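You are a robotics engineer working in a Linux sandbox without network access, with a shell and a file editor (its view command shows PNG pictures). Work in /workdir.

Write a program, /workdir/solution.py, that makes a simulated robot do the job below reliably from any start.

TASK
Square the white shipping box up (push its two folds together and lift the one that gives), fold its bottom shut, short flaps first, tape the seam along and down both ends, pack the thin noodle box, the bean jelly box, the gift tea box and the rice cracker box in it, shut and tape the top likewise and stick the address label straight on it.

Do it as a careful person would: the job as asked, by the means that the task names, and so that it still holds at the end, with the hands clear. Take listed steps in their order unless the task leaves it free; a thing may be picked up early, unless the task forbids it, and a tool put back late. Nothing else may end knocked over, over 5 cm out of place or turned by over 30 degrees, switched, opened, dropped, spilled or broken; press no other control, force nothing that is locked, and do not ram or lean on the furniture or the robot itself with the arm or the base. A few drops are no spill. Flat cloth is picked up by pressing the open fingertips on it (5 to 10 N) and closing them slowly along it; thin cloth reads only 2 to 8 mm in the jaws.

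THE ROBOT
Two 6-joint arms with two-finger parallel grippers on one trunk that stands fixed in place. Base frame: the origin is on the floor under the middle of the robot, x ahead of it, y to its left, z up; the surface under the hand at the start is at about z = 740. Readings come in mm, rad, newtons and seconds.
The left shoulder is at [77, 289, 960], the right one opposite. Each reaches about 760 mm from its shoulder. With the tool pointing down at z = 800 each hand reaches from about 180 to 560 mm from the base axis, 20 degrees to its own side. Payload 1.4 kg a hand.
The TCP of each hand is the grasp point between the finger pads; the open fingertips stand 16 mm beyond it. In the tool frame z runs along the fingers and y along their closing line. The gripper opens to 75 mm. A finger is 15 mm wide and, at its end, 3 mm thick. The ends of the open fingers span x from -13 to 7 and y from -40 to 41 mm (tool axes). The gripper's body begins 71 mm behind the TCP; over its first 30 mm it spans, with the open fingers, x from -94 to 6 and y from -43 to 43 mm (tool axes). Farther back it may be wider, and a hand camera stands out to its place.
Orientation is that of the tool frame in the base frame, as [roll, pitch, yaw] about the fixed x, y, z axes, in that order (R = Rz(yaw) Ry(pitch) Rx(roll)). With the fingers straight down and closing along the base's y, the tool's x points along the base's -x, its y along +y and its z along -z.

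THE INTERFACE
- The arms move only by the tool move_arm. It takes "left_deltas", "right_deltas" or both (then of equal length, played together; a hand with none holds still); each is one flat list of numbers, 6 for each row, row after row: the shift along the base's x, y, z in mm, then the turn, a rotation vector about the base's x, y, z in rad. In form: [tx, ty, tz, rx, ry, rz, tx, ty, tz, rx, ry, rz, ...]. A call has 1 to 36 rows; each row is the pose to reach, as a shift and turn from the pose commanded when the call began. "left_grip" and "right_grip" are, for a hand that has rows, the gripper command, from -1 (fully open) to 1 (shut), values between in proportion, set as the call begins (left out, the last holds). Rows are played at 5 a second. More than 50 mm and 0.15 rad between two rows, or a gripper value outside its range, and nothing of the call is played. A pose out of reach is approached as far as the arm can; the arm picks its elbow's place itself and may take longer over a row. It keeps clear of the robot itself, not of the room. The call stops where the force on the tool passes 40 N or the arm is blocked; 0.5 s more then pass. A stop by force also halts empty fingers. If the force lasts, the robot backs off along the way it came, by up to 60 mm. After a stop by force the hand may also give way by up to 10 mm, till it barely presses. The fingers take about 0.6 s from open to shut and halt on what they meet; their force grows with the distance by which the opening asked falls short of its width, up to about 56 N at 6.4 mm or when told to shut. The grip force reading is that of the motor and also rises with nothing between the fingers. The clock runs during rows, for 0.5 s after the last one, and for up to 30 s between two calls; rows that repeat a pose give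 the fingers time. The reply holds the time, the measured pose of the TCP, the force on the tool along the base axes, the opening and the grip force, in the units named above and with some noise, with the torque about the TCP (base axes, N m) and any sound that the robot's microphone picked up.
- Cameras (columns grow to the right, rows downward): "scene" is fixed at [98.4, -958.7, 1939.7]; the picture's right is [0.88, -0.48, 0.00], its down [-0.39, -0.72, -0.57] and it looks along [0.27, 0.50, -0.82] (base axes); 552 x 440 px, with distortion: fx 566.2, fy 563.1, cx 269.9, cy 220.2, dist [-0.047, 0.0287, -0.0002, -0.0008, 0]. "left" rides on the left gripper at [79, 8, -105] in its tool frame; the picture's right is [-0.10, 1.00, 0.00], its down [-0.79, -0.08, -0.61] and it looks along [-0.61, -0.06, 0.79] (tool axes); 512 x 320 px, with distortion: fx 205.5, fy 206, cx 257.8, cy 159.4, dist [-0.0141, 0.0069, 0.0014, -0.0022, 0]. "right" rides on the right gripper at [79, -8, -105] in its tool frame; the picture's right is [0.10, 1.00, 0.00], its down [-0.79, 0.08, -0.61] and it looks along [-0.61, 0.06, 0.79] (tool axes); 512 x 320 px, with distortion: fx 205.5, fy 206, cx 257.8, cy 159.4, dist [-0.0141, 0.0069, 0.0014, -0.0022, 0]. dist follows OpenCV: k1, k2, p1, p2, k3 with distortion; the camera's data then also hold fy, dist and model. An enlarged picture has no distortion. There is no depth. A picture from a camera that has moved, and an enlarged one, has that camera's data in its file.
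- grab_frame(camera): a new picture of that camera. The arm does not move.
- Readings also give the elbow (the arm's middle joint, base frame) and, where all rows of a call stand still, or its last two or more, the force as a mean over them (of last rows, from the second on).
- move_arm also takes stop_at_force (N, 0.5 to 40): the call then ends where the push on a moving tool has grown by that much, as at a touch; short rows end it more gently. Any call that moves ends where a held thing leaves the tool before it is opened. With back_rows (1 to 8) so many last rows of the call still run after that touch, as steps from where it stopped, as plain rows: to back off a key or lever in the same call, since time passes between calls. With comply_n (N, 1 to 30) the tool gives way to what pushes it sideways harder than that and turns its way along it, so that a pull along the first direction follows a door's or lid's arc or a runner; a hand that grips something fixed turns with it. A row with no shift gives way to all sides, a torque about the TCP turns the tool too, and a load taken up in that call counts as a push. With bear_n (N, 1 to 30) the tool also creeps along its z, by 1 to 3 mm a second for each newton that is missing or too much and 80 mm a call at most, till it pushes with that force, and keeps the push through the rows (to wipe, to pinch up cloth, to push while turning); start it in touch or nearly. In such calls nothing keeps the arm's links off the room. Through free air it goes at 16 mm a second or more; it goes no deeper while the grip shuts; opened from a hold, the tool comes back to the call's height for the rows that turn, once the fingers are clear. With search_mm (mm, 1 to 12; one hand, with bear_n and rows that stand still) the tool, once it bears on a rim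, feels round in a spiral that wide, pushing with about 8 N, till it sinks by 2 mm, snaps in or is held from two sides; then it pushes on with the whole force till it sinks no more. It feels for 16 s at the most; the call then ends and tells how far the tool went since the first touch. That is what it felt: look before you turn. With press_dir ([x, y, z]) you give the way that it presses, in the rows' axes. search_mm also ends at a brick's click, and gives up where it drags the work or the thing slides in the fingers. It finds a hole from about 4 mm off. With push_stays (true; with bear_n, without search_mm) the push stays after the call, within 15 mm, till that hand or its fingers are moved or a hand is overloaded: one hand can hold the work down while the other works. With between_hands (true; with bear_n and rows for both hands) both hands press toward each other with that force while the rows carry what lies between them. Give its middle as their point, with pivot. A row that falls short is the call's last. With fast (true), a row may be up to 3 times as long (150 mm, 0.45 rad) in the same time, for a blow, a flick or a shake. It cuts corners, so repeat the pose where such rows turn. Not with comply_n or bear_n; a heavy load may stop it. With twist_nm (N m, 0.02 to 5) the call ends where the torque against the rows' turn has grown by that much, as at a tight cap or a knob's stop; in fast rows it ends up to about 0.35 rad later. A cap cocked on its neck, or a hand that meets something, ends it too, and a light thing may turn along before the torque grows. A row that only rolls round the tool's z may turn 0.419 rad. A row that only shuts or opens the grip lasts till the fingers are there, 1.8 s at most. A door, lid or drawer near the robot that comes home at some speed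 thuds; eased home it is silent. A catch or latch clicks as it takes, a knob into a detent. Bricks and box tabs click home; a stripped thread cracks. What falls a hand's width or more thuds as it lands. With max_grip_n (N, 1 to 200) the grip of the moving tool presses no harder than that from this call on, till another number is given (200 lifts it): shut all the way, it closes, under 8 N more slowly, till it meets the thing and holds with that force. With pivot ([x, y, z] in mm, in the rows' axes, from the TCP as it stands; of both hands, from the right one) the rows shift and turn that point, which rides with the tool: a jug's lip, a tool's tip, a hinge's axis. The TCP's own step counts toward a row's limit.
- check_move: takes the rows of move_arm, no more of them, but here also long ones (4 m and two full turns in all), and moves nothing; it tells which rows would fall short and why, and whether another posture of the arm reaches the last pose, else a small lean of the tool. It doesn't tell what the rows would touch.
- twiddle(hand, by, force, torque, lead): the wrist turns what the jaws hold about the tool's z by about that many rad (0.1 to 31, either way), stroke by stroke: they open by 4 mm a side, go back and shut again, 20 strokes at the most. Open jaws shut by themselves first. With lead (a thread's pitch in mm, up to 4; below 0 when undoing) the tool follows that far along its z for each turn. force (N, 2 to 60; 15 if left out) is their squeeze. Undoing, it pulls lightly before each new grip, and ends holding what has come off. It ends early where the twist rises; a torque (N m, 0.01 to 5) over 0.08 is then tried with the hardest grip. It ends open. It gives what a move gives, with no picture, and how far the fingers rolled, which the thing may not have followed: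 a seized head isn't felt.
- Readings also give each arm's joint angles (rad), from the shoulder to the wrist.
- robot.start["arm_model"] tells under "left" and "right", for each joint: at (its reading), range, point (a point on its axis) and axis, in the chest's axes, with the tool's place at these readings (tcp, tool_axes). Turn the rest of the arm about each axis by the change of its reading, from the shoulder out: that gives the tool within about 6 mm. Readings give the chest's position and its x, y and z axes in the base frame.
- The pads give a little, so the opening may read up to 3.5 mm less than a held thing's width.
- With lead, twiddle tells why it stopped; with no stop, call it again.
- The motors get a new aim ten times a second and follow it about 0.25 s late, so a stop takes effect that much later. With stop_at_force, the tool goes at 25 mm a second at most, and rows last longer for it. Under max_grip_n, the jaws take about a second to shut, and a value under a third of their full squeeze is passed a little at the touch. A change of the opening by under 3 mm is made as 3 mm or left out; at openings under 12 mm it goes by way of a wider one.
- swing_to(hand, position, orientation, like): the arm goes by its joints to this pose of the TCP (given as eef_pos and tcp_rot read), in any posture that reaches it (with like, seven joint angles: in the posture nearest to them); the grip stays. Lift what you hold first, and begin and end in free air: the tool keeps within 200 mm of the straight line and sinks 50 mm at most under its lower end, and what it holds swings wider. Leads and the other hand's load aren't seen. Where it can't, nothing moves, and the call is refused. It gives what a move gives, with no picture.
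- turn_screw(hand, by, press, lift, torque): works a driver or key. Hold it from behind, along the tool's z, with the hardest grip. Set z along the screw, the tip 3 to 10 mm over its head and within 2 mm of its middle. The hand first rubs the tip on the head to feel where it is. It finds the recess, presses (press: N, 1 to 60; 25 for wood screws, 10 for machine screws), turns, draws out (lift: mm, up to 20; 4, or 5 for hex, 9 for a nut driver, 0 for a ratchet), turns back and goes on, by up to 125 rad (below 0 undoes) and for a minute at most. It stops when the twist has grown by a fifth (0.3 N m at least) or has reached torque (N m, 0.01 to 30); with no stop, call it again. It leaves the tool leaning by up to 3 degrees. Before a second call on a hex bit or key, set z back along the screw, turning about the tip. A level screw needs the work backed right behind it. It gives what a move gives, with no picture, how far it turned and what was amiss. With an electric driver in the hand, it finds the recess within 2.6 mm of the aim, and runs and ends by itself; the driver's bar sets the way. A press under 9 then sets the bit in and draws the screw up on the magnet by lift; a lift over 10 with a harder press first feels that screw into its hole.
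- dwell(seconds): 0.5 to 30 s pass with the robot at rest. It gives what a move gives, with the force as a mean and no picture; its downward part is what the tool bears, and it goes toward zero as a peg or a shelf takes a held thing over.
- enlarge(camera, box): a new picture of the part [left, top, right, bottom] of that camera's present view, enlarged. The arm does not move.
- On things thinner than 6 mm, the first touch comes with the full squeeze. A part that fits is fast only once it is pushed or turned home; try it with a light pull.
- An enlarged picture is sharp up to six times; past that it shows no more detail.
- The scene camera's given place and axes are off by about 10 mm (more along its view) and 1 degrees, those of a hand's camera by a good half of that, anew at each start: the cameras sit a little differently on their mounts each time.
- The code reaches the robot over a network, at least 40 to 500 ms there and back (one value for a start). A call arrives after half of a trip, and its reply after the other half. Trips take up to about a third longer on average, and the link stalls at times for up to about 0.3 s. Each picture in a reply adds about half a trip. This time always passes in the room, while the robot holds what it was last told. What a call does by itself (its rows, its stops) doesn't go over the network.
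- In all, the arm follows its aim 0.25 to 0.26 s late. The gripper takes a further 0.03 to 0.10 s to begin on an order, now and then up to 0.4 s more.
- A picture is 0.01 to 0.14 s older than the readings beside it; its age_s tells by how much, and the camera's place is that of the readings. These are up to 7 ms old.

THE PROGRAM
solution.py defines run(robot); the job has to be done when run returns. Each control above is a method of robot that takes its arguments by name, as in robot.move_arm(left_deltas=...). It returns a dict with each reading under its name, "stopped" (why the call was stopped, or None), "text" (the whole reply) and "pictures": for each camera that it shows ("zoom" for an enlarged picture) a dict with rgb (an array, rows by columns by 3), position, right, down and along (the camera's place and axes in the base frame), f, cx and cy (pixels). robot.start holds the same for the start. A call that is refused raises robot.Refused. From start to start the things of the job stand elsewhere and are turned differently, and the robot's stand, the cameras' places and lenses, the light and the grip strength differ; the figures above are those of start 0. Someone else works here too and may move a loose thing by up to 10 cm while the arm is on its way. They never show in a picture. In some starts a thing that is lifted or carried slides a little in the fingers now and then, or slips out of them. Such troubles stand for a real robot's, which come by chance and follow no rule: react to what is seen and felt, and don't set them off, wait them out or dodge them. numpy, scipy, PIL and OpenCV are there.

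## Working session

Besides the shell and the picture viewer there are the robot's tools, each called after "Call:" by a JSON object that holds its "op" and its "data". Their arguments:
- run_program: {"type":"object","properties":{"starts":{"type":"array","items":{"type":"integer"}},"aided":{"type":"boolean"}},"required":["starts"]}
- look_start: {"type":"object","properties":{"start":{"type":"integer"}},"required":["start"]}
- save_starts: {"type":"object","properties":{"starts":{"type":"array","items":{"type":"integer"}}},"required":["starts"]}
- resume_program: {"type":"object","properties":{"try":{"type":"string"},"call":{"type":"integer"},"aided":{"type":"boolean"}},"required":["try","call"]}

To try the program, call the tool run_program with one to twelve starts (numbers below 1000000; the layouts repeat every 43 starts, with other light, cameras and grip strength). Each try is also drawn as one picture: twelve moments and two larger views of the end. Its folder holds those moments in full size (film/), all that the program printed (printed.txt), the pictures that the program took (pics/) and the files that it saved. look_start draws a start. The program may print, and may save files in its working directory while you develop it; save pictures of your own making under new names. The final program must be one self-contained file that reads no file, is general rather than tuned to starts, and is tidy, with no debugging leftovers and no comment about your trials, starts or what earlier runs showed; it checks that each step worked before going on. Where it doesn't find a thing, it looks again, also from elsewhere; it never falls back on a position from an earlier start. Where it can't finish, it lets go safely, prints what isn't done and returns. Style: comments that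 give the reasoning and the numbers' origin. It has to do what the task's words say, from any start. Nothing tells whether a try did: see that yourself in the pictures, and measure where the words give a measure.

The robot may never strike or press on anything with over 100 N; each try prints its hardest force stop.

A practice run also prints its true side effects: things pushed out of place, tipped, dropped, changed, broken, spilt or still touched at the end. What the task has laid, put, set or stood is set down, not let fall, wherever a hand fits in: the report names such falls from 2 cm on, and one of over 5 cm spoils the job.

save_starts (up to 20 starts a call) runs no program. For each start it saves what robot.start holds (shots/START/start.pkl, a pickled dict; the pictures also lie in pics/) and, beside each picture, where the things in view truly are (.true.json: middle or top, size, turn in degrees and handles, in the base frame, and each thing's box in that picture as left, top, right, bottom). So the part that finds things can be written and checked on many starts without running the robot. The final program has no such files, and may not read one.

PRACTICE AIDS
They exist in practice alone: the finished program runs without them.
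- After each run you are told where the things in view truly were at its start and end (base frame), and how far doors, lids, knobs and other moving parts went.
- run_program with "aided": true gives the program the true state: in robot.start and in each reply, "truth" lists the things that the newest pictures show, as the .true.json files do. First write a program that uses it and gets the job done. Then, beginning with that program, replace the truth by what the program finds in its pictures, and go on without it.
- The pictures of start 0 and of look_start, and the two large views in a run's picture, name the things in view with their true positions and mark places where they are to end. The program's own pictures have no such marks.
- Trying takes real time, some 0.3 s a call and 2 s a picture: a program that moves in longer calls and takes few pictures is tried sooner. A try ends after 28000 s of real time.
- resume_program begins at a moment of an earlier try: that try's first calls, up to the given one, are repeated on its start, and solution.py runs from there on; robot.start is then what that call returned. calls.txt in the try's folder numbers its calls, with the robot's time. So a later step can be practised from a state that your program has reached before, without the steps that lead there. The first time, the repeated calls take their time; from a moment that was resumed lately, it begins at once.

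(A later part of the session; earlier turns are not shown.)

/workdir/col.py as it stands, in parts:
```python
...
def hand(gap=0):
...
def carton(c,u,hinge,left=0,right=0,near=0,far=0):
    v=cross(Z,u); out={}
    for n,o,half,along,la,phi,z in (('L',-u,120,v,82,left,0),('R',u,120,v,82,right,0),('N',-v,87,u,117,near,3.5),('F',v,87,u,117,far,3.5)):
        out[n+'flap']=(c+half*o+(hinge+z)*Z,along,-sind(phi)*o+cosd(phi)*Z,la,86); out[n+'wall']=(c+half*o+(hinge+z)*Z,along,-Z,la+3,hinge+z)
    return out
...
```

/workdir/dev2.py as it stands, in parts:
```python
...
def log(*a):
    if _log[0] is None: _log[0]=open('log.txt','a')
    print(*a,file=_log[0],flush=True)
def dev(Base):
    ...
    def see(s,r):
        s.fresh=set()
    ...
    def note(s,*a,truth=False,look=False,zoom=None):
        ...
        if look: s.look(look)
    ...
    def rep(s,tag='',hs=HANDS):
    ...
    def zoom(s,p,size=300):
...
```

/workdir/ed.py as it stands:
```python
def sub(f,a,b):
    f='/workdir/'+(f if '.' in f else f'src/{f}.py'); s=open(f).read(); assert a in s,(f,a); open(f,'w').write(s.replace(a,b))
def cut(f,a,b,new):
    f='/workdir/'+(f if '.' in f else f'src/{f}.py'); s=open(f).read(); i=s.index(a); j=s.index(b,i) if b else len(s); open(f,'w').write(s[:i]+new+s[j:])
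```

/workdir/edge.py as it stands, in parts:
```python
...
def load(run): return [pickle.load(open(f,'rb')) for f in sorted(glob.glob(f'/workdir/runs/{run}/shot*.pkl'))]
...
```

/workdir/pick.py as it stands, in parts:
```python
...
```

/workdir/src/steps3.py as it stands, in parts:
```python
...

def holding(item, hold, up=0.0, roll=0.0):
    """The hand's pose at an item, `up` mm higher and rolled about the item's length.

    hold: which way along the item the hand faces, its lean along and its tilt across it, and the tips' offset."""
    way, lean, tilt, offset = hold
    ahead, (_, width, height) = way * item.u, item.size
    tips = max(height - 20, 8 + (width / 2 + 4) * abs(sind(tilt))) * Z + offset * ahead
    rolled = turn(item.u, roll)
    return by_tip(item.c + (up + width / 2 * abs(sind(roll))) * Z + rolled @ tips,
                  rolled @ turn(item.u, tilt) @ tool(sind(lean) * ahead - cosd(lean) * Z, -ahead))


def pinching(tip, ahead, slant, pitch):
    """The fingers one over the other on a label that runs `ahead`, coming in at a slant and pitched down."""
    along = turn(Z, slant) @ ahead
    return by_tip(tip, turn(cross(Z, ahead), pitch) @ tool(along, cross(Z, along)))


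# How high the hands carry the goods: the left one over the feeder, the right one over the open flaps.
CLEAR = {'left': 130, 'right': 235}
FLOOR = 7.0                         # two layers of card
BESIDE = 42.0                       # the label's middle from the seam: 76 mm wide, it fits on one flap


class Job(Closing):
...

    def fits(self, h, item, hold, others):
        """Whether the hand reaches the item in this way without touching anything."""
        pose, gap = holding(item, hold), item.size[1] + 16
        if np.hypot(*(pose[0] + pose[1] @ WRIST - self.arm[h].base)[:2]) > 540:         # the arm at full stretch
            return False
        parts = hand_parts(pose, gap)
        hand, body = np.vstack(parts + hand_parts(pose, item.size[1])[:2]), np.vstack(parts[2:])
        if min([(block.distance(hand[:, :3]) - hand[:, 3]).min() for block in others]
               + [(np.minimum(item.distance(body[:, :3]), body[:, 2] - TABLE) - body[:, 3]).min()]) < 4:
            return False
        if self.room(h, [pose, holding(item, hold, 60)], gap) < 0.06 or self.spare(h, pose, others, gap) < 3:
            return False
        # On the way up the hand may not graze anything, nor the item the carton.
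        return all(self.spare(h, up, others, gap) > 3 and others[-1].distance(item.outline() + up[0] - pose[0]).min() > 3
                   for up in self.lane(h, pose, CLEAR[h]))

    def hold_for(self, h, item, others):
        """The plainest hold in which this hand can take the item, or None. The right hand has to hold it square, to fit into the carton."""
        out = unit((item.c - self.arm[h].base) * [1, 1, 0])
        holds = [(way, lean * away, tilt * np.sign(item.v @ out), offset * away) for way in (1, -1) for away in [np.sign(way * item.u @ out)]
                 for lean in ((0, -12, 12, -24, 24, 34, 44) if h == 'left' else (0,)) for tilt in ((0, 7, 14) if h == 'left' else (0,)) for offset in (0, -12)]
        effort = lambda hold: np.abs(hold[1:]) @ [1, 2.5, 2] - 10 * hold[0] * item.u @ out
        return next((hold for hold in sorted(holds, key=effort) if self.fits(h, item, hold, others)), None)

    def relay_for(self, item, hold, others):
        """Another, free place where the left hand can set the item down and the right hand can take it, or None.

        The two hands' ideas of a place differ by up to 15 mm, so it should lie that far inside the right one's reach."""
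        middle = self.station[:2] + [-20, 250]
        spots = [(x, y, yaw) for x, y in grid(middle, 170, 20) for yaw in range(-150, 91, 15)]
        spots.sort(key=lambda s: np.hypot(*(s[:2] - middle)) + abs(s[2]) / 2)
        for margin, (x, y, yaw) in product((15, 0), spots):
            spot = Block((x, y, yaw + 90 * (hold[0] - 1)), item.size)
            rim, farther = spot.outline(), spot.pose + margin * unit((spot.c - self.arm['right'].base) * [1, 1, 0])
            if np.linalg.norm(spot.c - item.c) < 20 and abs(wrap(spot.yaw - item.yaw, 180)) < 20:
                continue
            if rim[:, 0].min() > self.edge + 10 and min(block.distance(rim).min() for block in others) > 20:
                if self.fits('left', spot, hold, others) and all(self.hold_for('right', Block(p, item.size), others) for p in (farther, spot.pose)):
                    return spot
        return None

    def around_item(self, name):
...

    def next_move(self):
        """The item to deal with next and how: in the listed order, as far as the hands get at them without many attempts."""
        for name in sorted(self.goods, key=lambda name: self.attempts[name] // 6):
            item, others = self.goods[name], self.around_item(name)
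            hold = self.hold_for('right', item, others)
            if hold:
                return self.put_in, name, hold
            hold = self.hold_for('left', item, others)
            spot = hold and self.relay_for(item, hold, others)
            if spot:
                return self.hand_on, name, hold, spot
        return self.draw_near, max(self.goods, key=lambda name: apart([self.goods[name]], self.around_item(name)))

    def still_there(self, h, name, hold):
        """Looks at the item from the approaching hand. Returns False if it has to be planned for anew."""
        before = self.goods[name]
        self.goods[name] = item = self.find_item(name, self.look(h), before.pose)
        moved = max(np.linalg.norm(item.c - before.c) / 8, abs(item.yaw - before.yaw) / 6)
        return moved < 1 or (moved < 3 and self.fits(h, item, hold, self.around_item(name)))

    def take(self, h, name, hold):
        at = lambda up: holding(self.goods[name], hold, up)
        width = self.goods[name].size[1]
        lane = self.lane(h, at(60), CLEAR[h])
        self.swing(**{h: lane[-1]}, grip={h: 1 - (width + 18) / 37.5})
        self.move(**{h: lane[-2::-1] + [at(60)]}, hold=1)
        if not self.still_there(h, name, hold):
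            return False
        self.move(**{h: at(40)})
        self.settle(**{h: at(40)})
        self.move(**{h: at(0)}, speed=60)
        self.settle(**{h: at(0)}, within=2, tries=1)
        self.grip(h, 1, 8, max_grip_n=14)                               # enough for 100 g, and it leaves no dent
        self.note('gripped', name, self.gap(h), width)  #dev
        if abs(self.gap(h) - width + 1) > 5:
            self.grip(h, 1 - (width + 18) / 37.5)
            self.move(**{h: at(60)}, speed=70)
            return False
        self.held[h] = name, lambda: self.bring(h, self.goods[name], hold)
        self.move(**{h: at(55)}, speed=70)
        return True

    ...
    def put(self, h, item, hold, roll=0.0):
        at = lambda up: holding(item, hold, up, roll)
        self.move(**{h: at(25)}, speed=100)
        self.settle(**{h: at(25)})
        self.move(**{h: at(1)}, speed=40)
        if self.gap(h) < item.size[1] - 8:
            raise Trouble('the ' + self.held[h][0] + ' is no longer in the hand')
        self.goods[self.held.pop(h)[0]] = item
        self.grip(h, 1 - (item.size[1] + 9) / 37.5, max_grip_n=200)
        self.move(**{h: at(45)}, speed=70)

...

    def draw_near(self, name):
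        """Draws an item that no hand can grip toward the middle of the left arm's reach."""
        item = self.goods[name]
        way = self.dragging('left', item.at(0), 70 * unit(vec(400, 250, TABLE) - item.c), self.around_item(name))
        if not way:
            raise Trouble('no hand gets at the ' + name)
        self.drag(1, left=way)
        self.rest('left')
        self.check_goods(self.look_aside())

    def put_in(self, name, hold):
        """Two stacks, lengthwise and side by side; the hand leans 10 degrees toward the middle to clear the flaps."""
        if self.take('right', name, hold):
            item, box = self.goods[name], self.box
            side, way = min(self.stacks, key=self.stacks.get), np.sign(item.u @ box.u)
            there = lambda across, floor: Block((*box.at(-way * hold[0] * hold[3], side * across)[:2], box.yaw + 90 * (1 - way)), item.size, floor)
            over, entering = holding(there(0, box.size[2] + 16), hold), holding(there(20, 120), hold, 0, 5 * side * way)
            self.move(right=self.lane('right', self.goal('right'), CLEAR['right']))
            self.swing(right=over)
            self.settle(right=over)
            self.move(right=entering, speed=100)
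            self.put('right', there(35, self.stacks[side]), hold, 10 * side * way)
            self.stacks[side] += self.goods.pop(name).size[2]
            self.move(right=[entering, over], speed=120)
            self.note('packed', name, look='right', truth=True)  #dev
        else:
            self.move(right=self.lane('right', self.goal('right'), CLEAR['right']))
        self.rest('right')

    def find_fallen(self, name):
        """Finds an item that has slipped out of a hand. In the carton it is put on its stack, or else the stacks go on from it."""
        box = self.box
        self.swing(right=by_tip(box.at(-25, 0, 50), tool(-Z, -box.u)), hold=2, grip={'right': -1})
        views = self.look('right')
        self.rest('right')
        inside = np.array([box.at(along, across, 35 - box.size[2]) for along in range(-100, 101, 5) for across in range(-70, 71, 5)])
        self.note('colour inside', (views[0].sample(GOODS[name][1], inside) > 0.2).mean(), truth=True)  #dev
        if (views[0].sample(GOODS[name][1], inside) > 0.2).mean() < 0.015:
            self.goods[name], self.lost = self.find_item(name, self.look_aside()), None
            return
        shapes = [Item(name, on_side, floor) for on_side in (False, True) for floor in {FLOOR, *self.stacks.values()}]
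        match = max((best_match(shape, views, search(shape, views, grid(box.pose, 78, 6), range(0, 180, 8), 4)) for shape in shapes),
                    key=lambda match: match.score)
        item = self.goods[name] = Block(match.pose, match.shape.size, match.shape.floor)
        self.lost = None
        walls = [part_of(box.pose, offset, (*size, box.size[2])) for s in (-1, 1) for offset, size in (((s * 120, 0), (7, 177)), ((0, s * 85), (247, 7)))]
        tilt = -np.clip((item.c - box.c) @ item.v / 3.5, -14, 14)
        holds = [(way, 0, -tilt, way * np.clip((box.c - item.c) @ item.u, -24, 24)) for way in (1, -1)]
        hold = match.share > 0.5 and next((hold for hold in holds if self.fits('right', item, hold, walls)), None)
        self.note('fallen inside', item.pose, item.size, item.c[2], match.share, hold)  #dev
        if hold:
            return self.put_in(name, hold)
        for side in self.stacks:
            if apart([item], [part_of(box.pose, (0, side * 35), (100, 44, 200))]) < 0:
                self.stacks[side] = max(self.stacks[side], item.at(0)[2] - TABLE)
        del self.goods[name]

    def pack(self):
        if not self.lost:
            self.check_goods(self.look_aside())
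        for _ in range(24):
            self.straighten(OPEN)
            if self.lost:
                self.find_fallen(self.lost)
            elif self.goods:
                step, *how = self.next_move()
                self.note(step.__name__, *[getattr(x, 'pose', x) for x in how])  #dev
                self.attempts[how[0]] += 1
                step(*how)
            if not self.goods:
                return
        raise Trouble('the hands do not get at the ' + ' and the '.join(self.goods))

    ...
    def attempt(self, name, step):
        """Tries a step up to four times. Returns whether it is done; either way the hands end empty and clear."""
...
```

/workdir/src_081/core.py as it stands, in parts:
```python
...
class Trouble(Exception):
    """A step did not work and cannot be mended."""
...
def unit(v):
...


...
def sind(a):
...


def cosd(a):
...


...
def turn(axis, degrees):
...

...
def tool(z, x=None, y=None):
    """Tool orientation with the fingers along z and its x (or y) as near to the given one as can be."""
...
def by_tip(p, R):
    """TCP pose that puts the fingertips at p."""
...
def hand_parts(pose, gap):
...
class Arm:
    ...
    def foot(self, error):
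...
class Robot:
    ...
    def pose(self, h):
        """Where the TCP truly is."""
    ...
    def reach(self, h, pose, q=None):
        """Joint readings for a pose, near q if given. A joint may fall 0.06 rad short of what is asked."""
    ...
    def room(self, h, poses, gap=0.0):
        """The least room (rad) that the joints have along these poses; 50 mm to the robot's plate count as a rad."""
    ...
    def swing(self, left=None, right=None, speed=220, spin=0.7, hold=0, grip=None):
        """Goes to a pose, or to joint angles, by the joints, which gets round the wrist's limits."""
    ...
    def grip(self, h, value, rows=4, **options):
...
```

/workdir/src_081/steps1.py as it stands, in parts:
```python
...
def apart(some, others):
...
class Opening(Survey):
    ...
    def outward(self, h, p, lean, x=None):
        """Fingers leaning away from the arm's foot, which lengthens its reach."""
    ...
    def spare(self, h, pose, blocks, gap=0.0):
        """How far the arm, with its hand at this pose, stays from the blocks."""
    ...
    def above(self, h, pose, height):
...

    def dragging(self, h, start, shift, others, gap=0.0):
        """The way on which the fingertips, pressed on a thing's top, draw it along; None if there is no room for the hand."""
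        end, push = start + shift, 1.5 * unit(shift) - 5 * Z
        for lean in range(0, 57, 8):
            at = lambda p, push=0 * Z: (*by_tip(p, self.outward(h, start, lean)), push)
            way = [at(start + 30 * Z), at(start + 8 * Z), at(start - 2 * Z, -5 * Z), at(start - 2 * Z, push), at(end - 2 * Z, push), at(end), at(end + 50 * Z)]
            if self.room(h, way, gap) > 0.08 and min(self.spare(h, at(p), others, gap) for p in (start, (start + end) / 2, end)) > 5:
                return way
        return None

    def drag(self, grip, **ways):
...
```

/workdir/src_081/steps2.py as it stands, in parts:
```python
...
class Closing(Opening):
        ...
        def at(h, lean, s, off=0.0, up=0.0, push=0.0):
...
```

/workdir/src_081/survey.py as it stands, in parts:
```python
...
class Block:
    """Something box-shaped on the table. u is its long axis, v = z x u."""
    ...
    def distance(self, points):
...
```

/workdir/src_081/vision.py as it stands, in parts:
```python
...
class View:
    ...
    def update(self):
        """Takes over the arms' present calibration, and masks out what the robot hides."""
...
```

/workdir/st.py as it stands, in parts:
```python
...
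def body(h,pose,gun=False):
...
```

Call:
{"op": "resume_program", "data": {"try": "081_start30", "call": 539, "aided": true}}

```text
start 30: the program ran to its end; ended at 1024 s after 13 calls; force stops 0; side effects: none; picture: runs/082_start30/film.png
truly, at the start (base frame, mm): white shipping box middle [419.0, -234.0, 742.0], turned -72.0 degrees; thin noodle box middle [712.0, 140.0, 754.0], turned -147.0 degrees; white shipping box inside top [377.0, -248.0, 828.0], turned -72.0 degrees; bean jelly box middle [491.0, -43.0, 755.0], turned 10.0 degrees; gift tea box middle [528.0, 63.0, 760.0], turned -2.0 degrees; rice cracker box middle [405.0, 92.0, 760.0], turned 128.0 degrees; address label middle [675.0, -4.0, 815.0], turned -118.0 degrees; white shipping box left bottom flap middle [323.0, -229.0, 749.0], turned to 0.0 degrees (shut 90.0, open 0.0); white shipping box front bottom flap middle [330.0, -263.0, 742.0], turned to 0.0 degrees (shut 90.0, open 0.0); white shipping box left wall middle [408.0, -200.0, 749.0], turned to 2.0 degrees (shut 90.0, open 0.0); white shipping box left top flap middle [494.0, -172.0, 749.0], turned to 0.0 degrees (shut 90.0, open 0.0); white shipping box back bottom flap middle [384.0, -425.0, 752.0], turned to 0.0 degrees (shut 90.0, open 0.0); white shipping box front top flap middle [508.0, -204.0, 742.0], turned to 0.0 degrees (shut 90.0, open 0.0); white shipping box back wall middle [473.0, -395.0, 752.0], turned to 178.0 degrees (shut 90.0, open 0.0); white shipping box back top flap middle [562.0, -366.0, 752.0], turned to 0.0 degrees (shut 90.0, open 0.0)
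truly, at the end (base frame, mm): white shipping box middle [332.0, -264.0, 792.0], turned 89.0 degrees; thin noodle box middle [712.0, 140.0, 754.0], turned -147.0 degrees; gift tea box middle [386.0, -265.0, 767.0], turned -91.0 degrees; rice cracker box middle [451.0, -262.0, 797.0], turned -91.0 degrees; address label middle [675.0, -4.0, 815.0], turned -118.0 degrees; label feeder middle [698.0, -16.0, 777.0], turned -118.0 degrees; white shipping box left top flap middle [416.0, -387.0, 882.0], turned to -0.0 degrees (shut 90.0, open 0.0); blue tape gun middle [313.0, -731.0, 769.0], turned 6.0 degrees; white shipping box left wall middle [416.0, -387.0, 792.0], turned to 89.6 degrees (shut 90.0, open 0.0); white shipping box front top flap middle [332.0, -264.0, 886.0], turned to 0.6 degrees (shut 90.0, open 0.0); white shipping box back top flap middle [506.0, -266.0, 886.0], turned to -1.5 degrees (shut 90.0, open 0.0); white shipping box left bottom flap middle [417.0, -344.0, 746.0], turned to 89.9 degrees (shut 90.0, open 0.0); white shipping box right wall middle [421.0, -143.0, 792.0], turned to 89.6 degrees (shut 90.0, open 0.0); white shipping box right top flap middle [421.0, -143.0, 882.0], turned to 0.0 degrees (shut 90.0, open 0.0); white shipping box back wall middle [505.0, -266.0, 792.0], turned to 90.4 degrees (shut 90.0, open 0.0)
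truly, parts that move: white shipping box left bottom flap turns from 90 (shut) to 0 (open) degrees: 0 at the start, 0 to 104.9 on the way, 89.9 at the end; white shipping box front bottom flap turns from 90 (shut) to 0 (open) degrees: 0 at the start, -0.3 to 90.3 on the way, 90.2 at the end; white shipping box left wall turns from 90 (shut) to 0 (open) degrees: 2 at the start, 2 to 135 on the way, 89.6 at the end; white shipping box left top flap turns from 90 (shut) to 0 (open) degrees: 0 at the start, 0 to 0 on the way, -0 at the end; white shipping box back bottom flap turns from 90 (shut) to 0 (open) degrees: 0 at the start, 0 to 90.3 on the way, 90.2 at the end; white shipping box front top flap turns from 90 (shut) to 0 (open) degrees: 0 at the start, -1.1 to 1.2 on the way, 0.6 at the end; white shipping box back wall turns from 90 (shut) to 0 (open) degrees: 178 at the start, 45 to 178 on the way, 90.4 at the end; white shipping box back top flap turns from 90 (shut) to 0 (open) degrees: 0 at the start, -3 to 2.8 on the way, -1.5 at the end
```

```bash
cd /workdir && cat runs/082_start30/log.txt | cut -c1-200; W=400 K=3 python3 pick.py 082 '30:^scene' '30:^left:-3'
```

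```text
lean 48.0
8 up t=1018.0 l tip=[726.  145.3 780.9] e=[0.6 0.2 4.8] er=[ 0.  -0.2 -0.3] F=[-5.4  1.   1.5] g=0.0
[712.0, 140.0, 754.0]
pressed t=1019.8 l tip=[726.7 144.8 770.3] e=[ 1.3 -0.3  4.1] er=[-0.1 -0.4 -0. ] F=[-7.1  1.2  6. ] g=0.0
[712.0, 140.0, 754.0]
drawn 20 t=1021.9 l tip=[709.9 151.3 771. ] e=[ 4.3 -0.3  4.8] er=[-0.1 -0.9  0.2] F=[ 9.8 -2.   4.8] g=0.0
[712.0, 140.0, 754.0]
```

View /workdir/v/a.png

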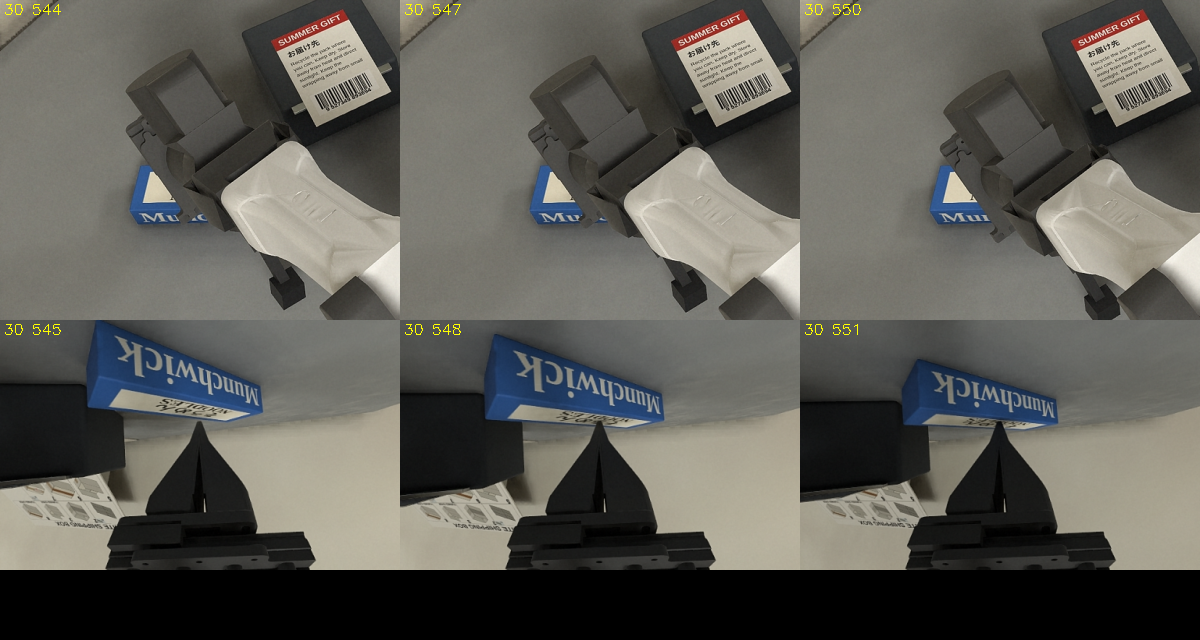

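```bash
cd /workdir
python3 - <<'E'
from ed import *
cut('steps3','def holding(item','def pinching','''def holding(item, hold, up=0.0, roll=0.0):
    """The hand's pose at an item, `up` mm higher and rolled about the item's length.

    hold: which way along the item the hand faces, its lean along and its tilt across it, its skew to it, and the tips' offset."""
    way, lean, tilt, skew, offset = hold
    ahead, (_, width, height) = way * item.u, item.size
    tips = max(height - 20, 8 + (width / 2 + 4) * abs(sind(tilt))) * Z + offset * ahead
    rolled = turn(item.u, roll)
    return by_tip(item.c + (up + width / 2 * abs(sind(roll))) * Z + rolled @ tips,
                  rolled @ turn(Z, skew) @ turn(item.u, tilt) @ tool(sind(lean) * ahead - cosd(lean) * Z, -ahead))


def width_in(item, hold):
    """How wide the item is between the fingers, which are 15 mm broad."""
    return (item.size[1] + 15 * abs(sind(hold[3]))) / cosd(hold[3])


def jaws(gap):
    """The gripper command for this opening."""
    return max(-1, 1 - gap / 37.5)


''')
sub('steps3','''        pose, gap = holding(item, hold), item.size[1] + 16
        if np.hypot(*(pose[0] + pose[1] @ WRIST - self.arm[h].base)[:2]) > 540:         # the arm at full stretch''','''        pose, gap = holding(item, hold), width_in(item, hold) + 16
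        if np.hypot(*(pose[0] + pose[1] @ WRIST - self.arm[h].base)[:2]) > 540 + 20 * bool(hold[3]):     # the arm nears full stretch''')
cut('steps3','    def hold_for(','    def relay_for','''    def hold_for(self, h, item, others, askew=False):
        """The plainest hold in which this hand can take the item, or None.

        The right hand has to hold it square, to fit into the carton. Askew, the left one reaches some 60 mm farther."""
        out = unit((item.c - self.arm[h].base) * [1, 1, 0])
        leans, tilts = ((0, -12, 12, -24, 24, 34, 44), (0, 7, 14)) if h == 'left' else ((0,), (0,))
        skews, offsets = ((12, 22), (0, -14, -28)) if askew else ((0,), (0, -12))
        beside, holds = np.sign(item.v @ out), []
        for way, lean, tilt, skew, offset in product((1, -1), leans, tilts, skews, offsets):
            away = np.sign(way * item.u @ out)
            holds.append((way, lean * away, tilt * beside, skew * beside * np.sign(item.u @ out), offset * away))
        effort = lambda hold: np.abs(hold[1:]) @ [1, 2.5, 1, 2] - 10 * hold[0] * item.u @ out
        return next((hold for hold in sorted(holds, key=effort) if self.fits(h, item, hold, others)), None)

''')
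sub('steps3','min(block.distance(rim).min() for block in others) > 20:','min(block.distance(rim).min() for block in others) > 20 + abs(hold[3]):')
cut('steps3','    def next_move(','    def still_there','''    def next_move(self):
        """The item to deal with next and how: in the listed order, as far as the hands get at them without many attempts."""
        def relaying(name, askew):
            item, others = self.goods[name], self.around_item(name)
            hold = self.hold_for('left', item, others, askew)
            spot = hold and self.relay_for(item, hold, others)
            return spot and (self.hand_on, name, hold, spot)

        for name in sorted(self.goods, key=lambda name: self.attempts[name] // 6):
            hold = self.hold_for('right', self.goods[name], self.around_item(name))
            move = (self.put_in, name, hold) if hold else relaying(name, False)
            if move:
                return move
        for name in sorted(self.goods, key=lambda name: (self.attempts[name] // 2, -apart([self.goods[name]], self.around_item(name)))):
            item = self.goods[name]
            way = self.dragging('left', item.at(0), 70 * unit(vec(400, 250, TABLE) - item.c), self.around_item(name), lean_up_to=40)
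            moves = [move for move in (way and (self.draw_near, name, way), relaying(name, True)) if move]
            if moves:
                return moves[self.attempts[name] % len(moves)]
        raise Trouble('the hands do not get at the ' + ' and the '.join(self.goods))

''')
sub('steps3','''        width = self.goods[name].size[1]
        lane = self.lane(h, at(60), CLEAR[h])
        self.swing(**{h: lane[-1]}, grip={h: 1 - (width + 18) / 37.5})''','''        least, most = self.goods[name].size[1], width_in(self.goods[name], hold)
        lane = self.lane(h, at(60), CLEAR[h])
        self.swing(**{h: lane[-1]}, grip={h: jaws(most + 18)})''')
sub('steps3','''        self.note('gripped', name, self.gap(h), width)  #dev
        if abs(self.gap(h) - width + 1) > 5:
            self.grip(h, 1 - (width + 18) / 37.5)''','''        self.note('gripped', name, self.gap(h), least)  #dev
        if not least - 6 < self.gap(h) < most + 4:
            self.grip(h, jaws(most + 18))''')
sub('steps3','self.grip(h, 1 - (item.size[1] + 9) / 37.5, max_grip_n=200)','self.grip(h, jaws(width_in(item, hold) + 9), max_grip_n=200)')
cut('steps3','    def draw_near(','        self.drag(1, left=way)','''    def draw_near(self, name, way):
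        """Draws an item that no hand can grip toward the middle of the left arm's reach."""
''')
sub('steps3','-way * hold[0] * hold[3]','-way * hold[0] * hold[4]')
sub('steps3','(way, 0, -tilt, way *','(way, 0, -tilt, 0, way *')
sub('steps3',"self.note(step.__name__, *[getattr(x, 'pose', x) for x in how])","self.note(step.__name__, *[getattr(x, 'pose', x) for x in how if not isinstance(x, list)])")
sub('steps1','def dragging(self, h, start, shift, others, gap=0.0):','def dragging(self, h, start, shift, others, gap=0.0, lean_up_to=56):')
sub('steps1','for lean in range(0, 57, 8):','for lean in range(0, lean_up_to + 1, 8):')
E
cat > t30.py <<'E'
import sys; sys.path.insert(0,'/workdir/src')
import warnings; warnings.simplefilter('ignore')
from steps3 import *
import pickle,time
np.set_printoptions(precision=1,suppress=True)
b=Job.__new__(Job); b.__dict__.update(pickle.load(open('runs/081_start30/s7.ck','rb')))
name='thin noodle box'; item=b.goods[name]; b.goods={name:item}
t=time.time(); m=b.next_move(); print(m[0].__name__,np.array(m[2]),m[3].pose,time.time()-t)
b.label=vec(560,-20,0)
for x in (660,690,720,750):
    row=[]
    for yaw in range(-10,170,20):
        b.goods={name:Block((x,200,yaw),item.size)}; r=''
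        for k in (0,1):
            b.attempts[name]=k
            try: m=b.next_move(); r+={'hand_on':'H','draw_near':'d','put_in':'P'}[m[0].__name__] if not(m[0].__name__=='hand_on' and m[2][3]) else 's'
            except Trouble: r+='-'
        row.append(r)
    print(x,row,flush=True)
E
time python3 t30.py
```

```text
Traceback (most recent call last):
  File "/workdir/t30.py", line 8, in <module>
    t=time.time(); m=b.next_move(); print(m[0].__name__,np.array(m[2]),m[3].pose,time.time()-t)
                     ~~~~~~~~~~~^^
  File "/workdir/src/steps3.py", line 116, in next_move
    raise Trouble('the hands do not get at the ' + ' and the '.join(self.goods))
core.Trouble: the hands do not get at the thin noodle box

real	0m0.470s
user	0m0.566s
sys	0m0.054s
```

```bash
cd /workdir && cat > t31.py <<'E'
import sys; sys.path.insert(0,'/workdir/src')
import warnings; warnings.simplefilter('ignore')
from steps3 import *
import pickle,time
np.set_printoptions(precision=1,suppress=True)
b=Job.__new__(Job); b.__dict__.update(pickle.load(open('runs/081_start30/s7.ck','rb')))
name='thin noodle box'; item=b.goods[name]; b.goods={name:item}; others=b.around_item(name); h='left'
out=unit((item.c-b.arm['left'].base)*[1,1,0]); beside=np.sign(item.v@out)
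for way in (1,):
    away=np.sign(way*item.u@out)
    for offset in (-14,-28,-42):
      for lean in (34,44):
        for tilt,skew in product((7,14),(12,22,30)):
            hold=(way,lean*away,tilt*beside,skew*beside*np.sign(item.u@out),offset*away)
            pose,gap=holding(item,hold),width_in(item,hold)+16
            parts=hand_parts(pose,gap); hand,body=np.vstack(parts+hand_parts(pose,item.size[1])[:2]),np.vstack(parts[2:])
            print(way,offset,lean,tilt,skew,'gap %.0f'%gap,'wrist %.0f'%np.hypot(*(pose[0]+pose[1]@WRIST-b.arm[h].base)[:2]),'others %.0f'%min((k.distance(hand[:,:3])-hand[:,3]).min() for k in others),
              'body %.0f'%(np.minimum(item.distance(body[:,:3]),body[:,2]-TABLE)-body[:,3]).min(),'room %.2f'%b.room(h,[pose],gap),'%.2f'%b.room(h,[holding(item,hold,60)],gap),'spare %.0f'%b.spare(h,pose,others,gap),b.fits(h,item,hold,others))
E
python3 t31.py
```

```text
1 -14 34 7 12 gap 68 wrist 609 others 7 body 50 room -0.12 -0.14 spare 3 False
1 -14 34 7 22 gap 74 wrist 606 others 5 body 51 room -0.10 -0.12 spare 3 False
1 -14 34 7 30 gap 80 wrist 605 others 4 body 53 room -0.10 -0.12 spare 5 False
1 -14 34 14 12 gap 68 wrist 596 others 15 body 52 room -0.06 -0.08 spare 13 False
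1 -14 34 14 22 gap 74 wrist 597 others 13 body 54 room -0.06 -0.08 spare 11 False
1 -14 34 14 30 gap 80 wrist 599 others 12 body 56 room -0.07 -0.09 spare 10 False
1 -14 44 7 12 gap 68 wrist 587 others -3 body 34 room -0.02 -0.03 spare -3 False
1 -14 44 7 22 gap 74 wrist 581 others -4 body 34 room 0.17 0.01 spare -4 False
1 -14 44 7 30 gap 80 wrist 578 others -1 body 34 room 0.26 0.17 spare -1 False
1 -14 44 14 12 gap 68 wrist 575 others 4 body 36 room 0.31 0.22 spare 4 False
1 -14 44 14 22 gap 74 wrist 572 others 5 body 36 room 0.39 0.33 spare 5 False
1 -14 44 14 30 gap 80 wrist 572 others 5 body 36 room 0.40 0.34 spare 5 False
1 -28 34 7 12 gap 68 wrist 600 others -2 body 50 room -0.09 -0.11 spare -5 False
1 -28 34 7 22 gap 74 wrist 597 others -6 body 51 room -0.07 -0.09 spare -0 False
1 -28 34 7 30 gap 80 wrist 596 others -5 body 53 room -0.07 -0.09 spare -0 False
1 -28 34 14 12 gap 68 wrist 587 others 4 body 52 room -0.03 -0.05 spare 3 False
1 -28 34 14 22 gap 74 wrist 587 others 3 body 54 room -0.03 -0.05 spare 3 False
1 -28 34 14 30 gap 80 wrist 589 others 4 body 56 room -0.04 -0.06 spare 3 False
1 -28 44 7 12 gap 68 wrist 578 others -9 body 34 room 0.13 -0.01 spare -9 False
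1 -28 44 7 22 gap 74 wrist 572 others -7 body 34 room 0.35 0.27 spare -7 False
1 -28 44 7 30 gap 80 wrist 569 others -5 body 34 room 0.42 0.35 spare -5 False
1 -28 44 14 12 gap 68 wrist 566 others -5 body 36 room 0.44 0.38 spare -5 False
1 -28 44 14 22 gap 74 wrist 562 others -2 body 36 room 0.52 0.46 spare -2 False
1 -28 44 14 30 gap 80 wrist 562 others -0 body 36 room 0.53 0.48 spare -0 False
1 -42 34 7 12 gap 68 wrist 591 others -8 body 52 room -0.06 -0.08 spare -8 False
1 -42 34 7 22 gap 74 wrist 588 others -10 body 52 room -0.04 -0.06 spare -4 False
1 -42 34 7 30 gap 80 wrist 587 others -7 body 53 room -0.04 -0.06 spare -6 False
1 -42 34 14 12 gap 68 wrist 578 others -2 body 54 room 0.00 -0.02 spare -2 False
1 -42 34 14 22 gap 74 wrist 578 others -5 body 55 room 0.01 -0.02 spare -5 False
1 -42 34 14 30 gap 80 wrist 580 others -2 body 56 room -0.01 -0.03 spare -2 False
1 -42 44 7 12 gap 68 wrist 570 others -12 body 34 room 0.31 0.22 spare -12 False
1 -42 44 7 22 gap 74 wrist 563 others -8 body 34 room 0.47 0.41 spare -8 False
1 -42 44 7 30 gap 80 wrist 560 others -5 body 34 room 0.53 0.48 spare -5 False
1 -42 44 14 12 gap 68 wrist 557 others -8 body 36 room 0.55 0.50 spare -8 False
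1 -42 44 14 22 gap 74 wrist 553 others -3 body 36 room 0.62 0.57 spare -3 False
1 -42 44 14 30 gap 80 wrist 553 others -2 body 36 room 0.63 0.59 spare -2 False
```

```bash
cd /workdir && cat > solution.py <<'E'
import sys; sys.path.insert(0,'/workdir')
from dev2 import *
def run(robot):
    b=dev(Job)(robot,'/workdir/runs/081_start30/s7.ck')
    b.now.update(robot.start); b.see(robot.start); b.calls=539
    name='thin noodle box'; item=b.goods[name]; b.goods={name:item}
    d=unit(vec(400, 250, TABLE) - item.c); start=item.at(0)-10*d; R=b.outward('left',start,48)
    at=lambda p,push=0*Z:(*by_tip(p,R),push)
    b.swing(left=b.above('left',at(start),150),grip={'left':1}); b.move(left=at(start+30*Z))
    def shot(t): b.rep(t,'left'); b.zoom(item.at(0),300); log(b.truth[name].get('centre'),b.truth[name]['yaw']); return vec(*b.truth[name]['centre'])
    c0=shot('start'); c=c0
    for push,grip in ((5,1),(8,1),(12,1),(5,0.4),(8,0.4)):
        s=start+(c-c0)
        b.move(left=at(s+15*Z),grip={'left':grip},hold=3)
        b.move(left=[at(s+8*Z),at(s-2*Z,-push*Z),at(s-2*Z,1.5*d-push*Z),at(s-2*Z+22*d,1.5*d-push*Z)],speed=70); b.rep('pulled','left')
        b.move(left=[at(s+22*d),at(s+22*d+20*Z)],speed=70); c=shot(f'push {push} grip {grip}')
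E
```

```text
(no output)
```

Call:
{"op": "resume_program", "data": {"try": "081_start30", "call": 539, "aided": true}}

```text
start 30: the program ran to its end; ended at 1046 s after 23 calls; force stops 0; side effects: none; picture: runs/083_start30/film.png
truly, at the start (base frame, mm): white shipping box middle [419.0, -234.0, 742.0], turned -72.0 degrees; thin noodle box middle [712.0, 140.0, 754.0], turned -147.0 degrees; white shipping box inside top [377.0, -248.0, 828.0], turned -72.0 degrees; bean jelly box middle [491.0, -43.0, 755.0], turned 10.0 degrees; gift tea box middle [528.0, 63.0, 760.0], turned -2.0 degrees; rice cracker box middle [405.0, 92.0, 760.0], turned 128.0 degrees; address label middle [675.0, -4.0, 815.0], turned -118.0 degrees; white shipping box left bottom flap middle [323.0, -229.0, 749.0], turned to 0.0 degrees (shut 90.0, open 0.0); white shipping box front bottom flap middle [330.0, -263.0, 742.0], turned to 0.0 degrees (shut 90.0, open 0.0); white shipping box left wall middle [408.0, -200.0, 749.0], turned to 2.0 degrees (shut 90.0, open 0.0); white shipping box left top flap middle [494.0, -172.0, 749.0], turned to 0.0 degrees (shut 90.0, open 0.0); white shipping box back bottom flap middle [384.0, -425.0, 752.0], turned to 0.0 degrees (shut 90.0, open 0.0); white shipping box front top flap middle [508.0, -204.0, 742.0], turned to 0.0 degrees (shut 90.0, open 0.0); white shipping box back wall middle [473.0, -395.0, 752.0], turned to 178.0 degrees (shut 90.0, open 0.0); white shipping box back top flap middle [562.0, -366.0, 752.0], turned to 0.0 degrees (shut 90.0, open 0.0)
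truly, at the end (base frame, mm): white shipping box middle [332.0, -264.0, 792.0], turned 89.0 degrees; thin noodle box middle [712.0, 140.0, 754.0], turned -147.0 degrees; gift tea box middle [386.0, -265.0, 767.0], turned -91.0 degrees; rice cracker box middle [451.0, -262.0, 797.0], turned -91.0 degrees; address label middle [675.0, -4.0, 815.0], turned -118.0 degrees; label feeder middle [698.0, -16.0, 777.0], turned -118.0 degrees; white shipping box left top flap middle [416.0, -387.0, 882.0], turned to -0.0 degrees (shut 90.0, open 0.0); blue tape gun middle [313.0, -731.0, 769.0], turned 6.0 degrees; white shipping box left wall middle [416.0, -387.0, 792.0], turned to 89.6 degrees (shut 90.0, open 0.0); white shipping box front top flap middle [332.0, -264.0, 886.0], turned to 0.6 degrees (shut 90.0, open 0.0); white shipping box back top flap middle [506.0, -266.0, 886.0], turned to -1.5 degrees (shut 90.0, open 0.0); white shipping box left bottom flap middle [417.0, -344.0, 746.0], turned to 89.9 degrees (shut 90.0, open 0.0); white shipping box right wall middle [421.0, -143.0, 792.0], turned to 89.6 degrees (shut 90.0, open 0.0); white shipping box right top flap middle [421.0, -143.0, 882.0], turned to 0.0 degrees (shut 90.0, open 0.0); white shipping box back wall middle [505.0, -266.0, 792.0], turned to 90.4 degrees (shut 90.0, open 0.0)
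truly, parts that move: white shipping box left bottom flap turns from 90 (shut) to 0 (open) degrees: 0 at the start, 0 to 89.9 on the way, 89.9 at the end; white shipping box front bottom flap turns from 90 (shut) to 0 (open) degrees: 0 at the start, 0 to 0 on the way, 0 at the end; white shipping box left wall turns from 90 (shut) to 0 (open) degrees: 2 at the start, 2 to 89.6 on the way, 89.6 at the end; white shipping box left top flap turns from 90 (shut) to 0 (open) degrees: 0 at the start, 0 to 0 on the way, -0 at the end; white shipping box back bottom flap turns from 90 (shut) to 0 (open) degrees: 0 at the start, 0 to 0 on the way, 0 at the end; white shipping box front top flap turns from 90 (shut) to 0 (open) degrees: 0 at the start, 0 to 0.6 on the way, 0.6 at the end; white shipping box back wall turns from 90 (shut) to 0 (open) degrees: 178 at the start, 90.4 to 178 on the way, 90.4 at the end; white shipping box back top flap turns from 90 (shut) to 0 (open) degrees: 0 at the start, -1.5 to 0 on the way, -1.5 at the end
```

```bash
cd /workdir && cat runs/083_start30/log.txt | cut -c1-200
```

```text
start t=1016.3 l tip=[735.9 145.1 801.2] e=[1.  2.9 3.1] er=[-0.  -0.2  0.3] F=[-10.    3.1   0.8] g=0.0
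[712.0, 140.0, 754.0] -147.0
pulled t=1020.1 l tip=[718.6 147.4 771.9] e=[ 4.4 -1.5  5.5] er=[-0.3 -1.5  0.3] F=[ 5.9 -1.3  5.5] g=0.0
push 5 grip 1 t=1021.8 l tip=[712.2 147.3 781. ] e=[-1.7 -1.4 -7. ] er=[-0.1  0.4 -0.2] F=[ 4.6 -1.6 -1.1] g=0.0
[712.0, 140.0, 754.0] -147.0
pulled t=1025.8 l tip=[717.4 144.  770.7] e=[ 3.2 -4.8  4.3] er=[-0.5 -1.5 -0.1] F=[ 5.8 -1.4  6.9] g=0.0
push 8 grip 1 t=1027.9 l tip=[711.2 150.3 777.4] e=[ -2.6   1.4 -10.5] er=[0.1 0.7 0.2] F=[-10.2   2.5   0.1] g=0.0
[712.0, 140.0, 754.0] -147.0
pulled t=1032.3 l tip=[718.5 146.8 768.4] e=[ 4.3 -2.   2.1] er=[-0.4 -1.5  0. ] F=[ 4.  -1.7 10.6] g=0.0
push 12 grip 1 t=1034.6 l tip=[712.3 148.2 781.3] e=[-1.6 -0.7 -6.7] er=[0.1 0.6 0.1] F=[ 3.9 -1.1 -2.1] g=0.0
[712.0, 140.0, 754.0] -147.0
pulled t=1038.4 l tip=[719.  145.9 772.2] e=[ 4.8 -2.8  5.8] er=[-0.7 -1.5  0. ] F=[ 6.6 -1.2  4.7] g=22.1
push 5 grip 0.4 t=1040.1 l tip=[711.1 147.8 779.2] e=[-2.8 -1.  -8.8] er=[-0.2  0.3  0. ] F=[-3.5  1.2 -0.8] g=22.1
[712.0, 140.0, 754.0] -147.0
pulled t=1044.1 l tip=[718.8 145.  770.2] e=[ 4.6 -3.8  3.8] er=[-0.6 -1.6  0. ] F=[ 3.9 -1.1  7.3] g=22.1
push 8 grip 0.4 t=1046.0 l tip=[710.7 148.  777.6] e=[ -3.1  -0.8 -10.4] er=[-0.   0.7 -0.1] F=[-0.4  0.4 -2.1] g=22.1
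[712.0, 140.0, 754.0] -147.0
```

```bash
cd /workdir && python3 - <<'E'
from ed import *
sub('steps3','> 540 + 20 * bool(hold[3]):     # the arm nears full stretch','> 578:         # the arm at full stretch')
E
cat > t31.py <<'E'
import sys; sys.path.insert(0,'/workdir/src')
import warnings; warnings.simplefilter('ignore')
from steps3 import *
import pickle,time
np.set_printoptions(precision=1,suppress=True)
b=Job.__new__(Job); b.__dict__.update(pickle.load(open('runs/081_start30/s7.ck','rb')))
name='thin noodle box'; size=b.goods[name].size; h='left'; others=[b.box]
def ok(item,leans,tilts,skews,offsets):
    out=unit((item.c-b.arm['left'].base)*[1,1,0]); beside=np.sign(item.v@out)
    for way,lean,tilt,skew,offset in product((1,-1),leans,tilts,skews,offsets):
        away=np.sign(way*item.u@out)
        if b.fits(h,item,(way,lean*away,tilt*beside,skew*beside*np.sign(item.u@out),offset*away),others): return True
for label,opt in (('plain',((24,34,44),(14,),(0,),(-12,))),('tilt20',((24,34,44),(20,),(0,),(-12,))),('offset',((24,34,44),(14,),(0,),(-28,-45))),('skew',((24,34,44),(14,),(22,),(-12,))),('all',((24,34,44),(14,20),(0,22),(-12,-45)))):
    row=[]
    for yaw in range(-8,172,15):
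        x=620
        while x<800 and ok(Block((x,200,yaw),size),*opt): x+=10
        row.append(x-10)
    print(label,row,flush=True)
E
python3 t31.py; for n in $(seq 20 30); do grep -ah "find the \(thin\|bean\|gift\|rice\)" runs/081_start$n/log.txt | head -4 | sed -e 's/.*array(\[//; s/,  *0\. *\].*//' | tr '\n' '|'; echo; done
```

```text
plain [730, 740, 740, 720, 700, 650, 630, 660, 700, 730, 740, 740]
tilt20 [730, 740, 750, 740, 720, 680, 660, 680, 720, 740, 750, 740]
offset [760, 770, 770, 740, 700, 650, 630, 660, 710, 750, 770, 770]
skew [700, 720, 740, 740, 730, 710, 670, 710, 730, 740, 730, 720]
all [760, 770, 770, 770, 750, 730, 700, 740, 750, 770, 770, 780]
473.5, 176. , 176.6|327.8,  88.6, 163.2|269.2, 177.1,  14.9|422.2, 244.2,   1.5|
565.4, 232. ,  37.4|538.3,  51.6,  73.8|400.3,  66.2, 117.8|420.2, 266.5,  23.6|
582.7, 309.7,  16.3|445.4, 125.4,  88.4|334.7, 127.5, 124.1|339.1, 266.1, 118.3|
497.4, 203.8,  55.8|498.3, 202.8,  55.6|315.8, 231.4,  32.8|325.8,  57.1,  -0.1|
567.7, 145.3,  82.9|339.2, -34.8,  -3.3|306.8,  71.9,  16.3|426. , 219.9, 151.3|
489.5, 359.7, 128.5|317.2, 108.9,  16.9|300.7, 200.1, 181.9|292.8, 330.1, 102.3|

542. , 168.8,  -0.6|501.9,  -7.3,  77.6|358.7, -52.6, -19.6|392.8, 132.7,  25.7|
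513.8, 310.3, 110.1|427.2, 125.9,  97.3|322. , 159. ,   9.2|305.1, 273.1, 140.2|
446.1, 252.7,  26.8|432.4,   8.2,   4.8|432.4,  99.2,  27.2|285.4, 209.2,  18.7|
724.5, 146.4,  33.9|505.3, -41.5,  10.8|541.1,  65.7,  -0.7|417.3,  94.4, 128.3|
```

```bash
cd /workdir && python3 - <<'E'
from ed import *
sub('steps3','''    def fits(self, h, item, hold, others):
        """Whether the hand reaches the item in this way without touching anything."""''','''    def fits(self, h, item, hold, others, stretch=540):
        """Whether the hand reaches the item in this way without touching anything, its wrist at most `stretch` from the arm's foot."""''')
sub('steps3','> 578:         # the arm at full stretch','> stretch:')
sub('steps3','''        The right hand has to hold it square, to fit into the carton. Askew, the left one reaches some 60 mm farther."""''','''        The right hand has to hold it square, to fit into the carton. The left one may as a last resort take it askew,
        near one end and with the arm almost straight."""''')
sub('steps3','skews, offsets = ((12, 22), (0, -14, -28)) if askew else ((0,), (0, -12))','skews, offsets = ((0, 12, 22), np.arange(0, 20 - item.size[0] / 2, -14)) if askew else ((0,), (0, -12))')
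sub('steps3','if self.fits(h, item, hold, others)), None)\n\n    def relay_for','if self.fits(h, item, hold, others, 578 if askew else 540)), None)\n\n    def relay_for')
sub('steps3',", self.around_item(name), lean_up_to=40)",", self.around_item(name))")
sub('steps3',"(way and (self.draw_near, name, way), relaying(name, True))","(relaying(name, True), way and (self.draw_near, name, way))")
sub('steps1','def dragging(self, h, start, shift, others, gap=0.0, lean_up_to=56):','def dragging(self, h, start, shift, others, gap=0.0):')
sub('steps1','for lean in range(0, lean_up_to + 1, 8):','for lean in range(0, 57, 8):')
E
time python3 t30.py
```

```text
hand_on [  1.  44. -14. -12. -14.] [413. -15.   0.] 0.18803977966308594
660 ['HH', 'HH', 'HH', 'HH', 'sd', 'sd', 'HH', 'HH', 'HH']
690 ['HH', 'HH', 'HH', 'sd', 'sd', 'sd', 'sd', 'HH', 'HH']
720 ['Hd', 'sd', 'sd', 'sd', 'dd', 'dd', 'sd', 'sd', 'sd']
750 ['Hd', 'sd', 'sd', 'dd', 'dd', 'dd', 'dd', 'sd', 'Hd']
real	0m12.157s
user	0m12.300s
sys	0m0.044s
```

```bash
cd /workdir && cat > solution.py <<'E'
import sys; sys.path.insert(0,'/workdir')
from dev2 import *
def run(robot):
    b=dev(Job)(robot,'/workdir/runs/081_start30/s7.ck')
    b.now.update(robot.start); b.see(robot.start); b.calls=539
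    name='thin noodle box'; item=b.goods[name]; b.goods={name:item}; b.stacks={1:77.,-1:47.}
    b.trace=('take','bring','put')
    log(b.attempt('pack',b.pack))
E
```

```text
(no output)
```

Call:
{"op": "resume_program", "data": {"try": "081_start30", "call": 539, "aided": true}}

```text
start 30: the program ran to its end; ended at 1180 s after 128 calls; force stops 0; side effects: none; picture: runs/084_start30/film.png
truly, at the start (base frame, mm): white shipping box middle [419.0, -234.0, 742.0], turned -72.0 degrees; thin noodle box middle [712.0, 140.0, 754.0], turned -147.0 degrees; white shipping box inside top [377.0, -248.0, 828.0], turned -72.0 degrees; bean jelly box middle [491.0, -43.0, 755.0], turned 10.0 degrees; gift tea box middle [528.0, 63.0, 760.0], turned -2.0 degrees; rice cracker box middle [405.0, 92.0, 760.0], turned 128.0 degrees; address label middle [675.0, -4.0, 815.0], turned -118.0 degrees; white shipping box left bottom flap middle [323.0, -229.0, 749.0], turned to 0.0 degrees (shut 90.0, open 0.0); white shipping box front bottom flap middle [330.0, -263.0, 742.0], turned to 0.0 degrees (shut 90.0, open 0.0); white shipping box left wall middle [408.0, -200.0, 749.0], turned to 2.0 degrees (shut 90.0, open 0.0); white shipping box left top flap middle [494.0, -172.0, 749.0], turned to 0.0 degrees (shut 90.0, open 0.0); white shipping box back bottom flap middle [384.0, -425.0, 752.0], turned to 0.0 degrees (shut 90.0, open 0.0); white shipping box front top flap middle [508.0, -204.0, 742.0], turned to 0.0 degrees (shut 90.0, open 0.0); white shipping box back wall middle [473.0, -395.0, 752.0], turned to 178.0 degrees (shut 90.0, open 0.0); white shipping box back top flap middle [562.0, -366.0, 752.0], turned to 0.0 degrees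 (shut 90.0, open 0.0)
truly, at the end (base frame, mm): white shipping box middle [332.0, -264.0, 792.0], turned 89.0 degrees; thin noodle box middle [387.0, -265.0, 801.0], turned 89.0 degrees; gift tea box middle [386.0, -265.0, 767.0], turned -91.0 degrees; rice cracker box middle [452.0, -262.0, 797.0], turned -91.0 degrees; address label middle [675.0, -4.0, 815.0], turned -118.0 degrees; white shipping box left top flap middle [417.0, -387.0, 882.0], turned to -0.0 degrees (shut 90.0, open 0.0); blue tape gun middle [313.0, -731.0, 769.0], turned 6.0 degrees; white shipping box left wall middle [417.0, -387.0, 792.0], turned to 89.6 degrees (shut 90.0, open 0.0); white shipping box front top flap middle [332.0, -264.0, 886.0], turned to 0.6 degrees (shut 90.0, open 0.0); white shipping box back top flap middle [507.0, -266.0, 886.0], turned to -1.5 degrees (shut 90.0, open 0.0); white shipping box left bottom flap middle [417.0, -344.0, 746.0], turned to 89.9 degrees (shut 90.0, open 0.0); white shipping box back wall middle [506.0, -266.0, 792.0], turned to 90.4 degrees (shut 90.0, open 0.0)
truly, parts that move: white shipping box left bottom flap turns from 90 (shut) to 0 (open) degrees: 0 at the start, 0 to 89.9 on the way, 89.9 at the end; white shipping box front bottom flap turns from 90 (shut) to 0 (open) degrees: 0 at the start, 0 to 90.2 on the way, 90.1 at the end; white shipping box left wall turns from 90 (shut) to 0 (open) degrees: 2 at the start, 2 to 89.6 on the way, 89.6 at the end; white shipping box left top flap turns from 90 (shut) to 0 (open) degrees: 0 at the start, 0 to 0 on the way, -0 at the end; white shipping box back bottom flap turns from 90 (shut) to 0 (open) degrees: 0 at the start, 0 to 90.2 on the way, 90.1 at the end; white shipping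 box front top flap turns from 90 (shut) to 0 (open) degrees: 0 at the start, 0 to 0.6 on the way, 0.6 at the end; white shipping box back wall turns from 90 (shut) to 0 (open) degrees: 178 at the start, 90.4 to 178 on the way, 90.4 at the end; white shipping box back top flap turns from 90 (shut) to 0 (open) degrees: 0 at the start, -1.5 to 0 on the way, -1.5 at the end
Trouble with pack: stopped in row 4 (left hand): the held thing left the tool; the commanded pose is now the measured one
```

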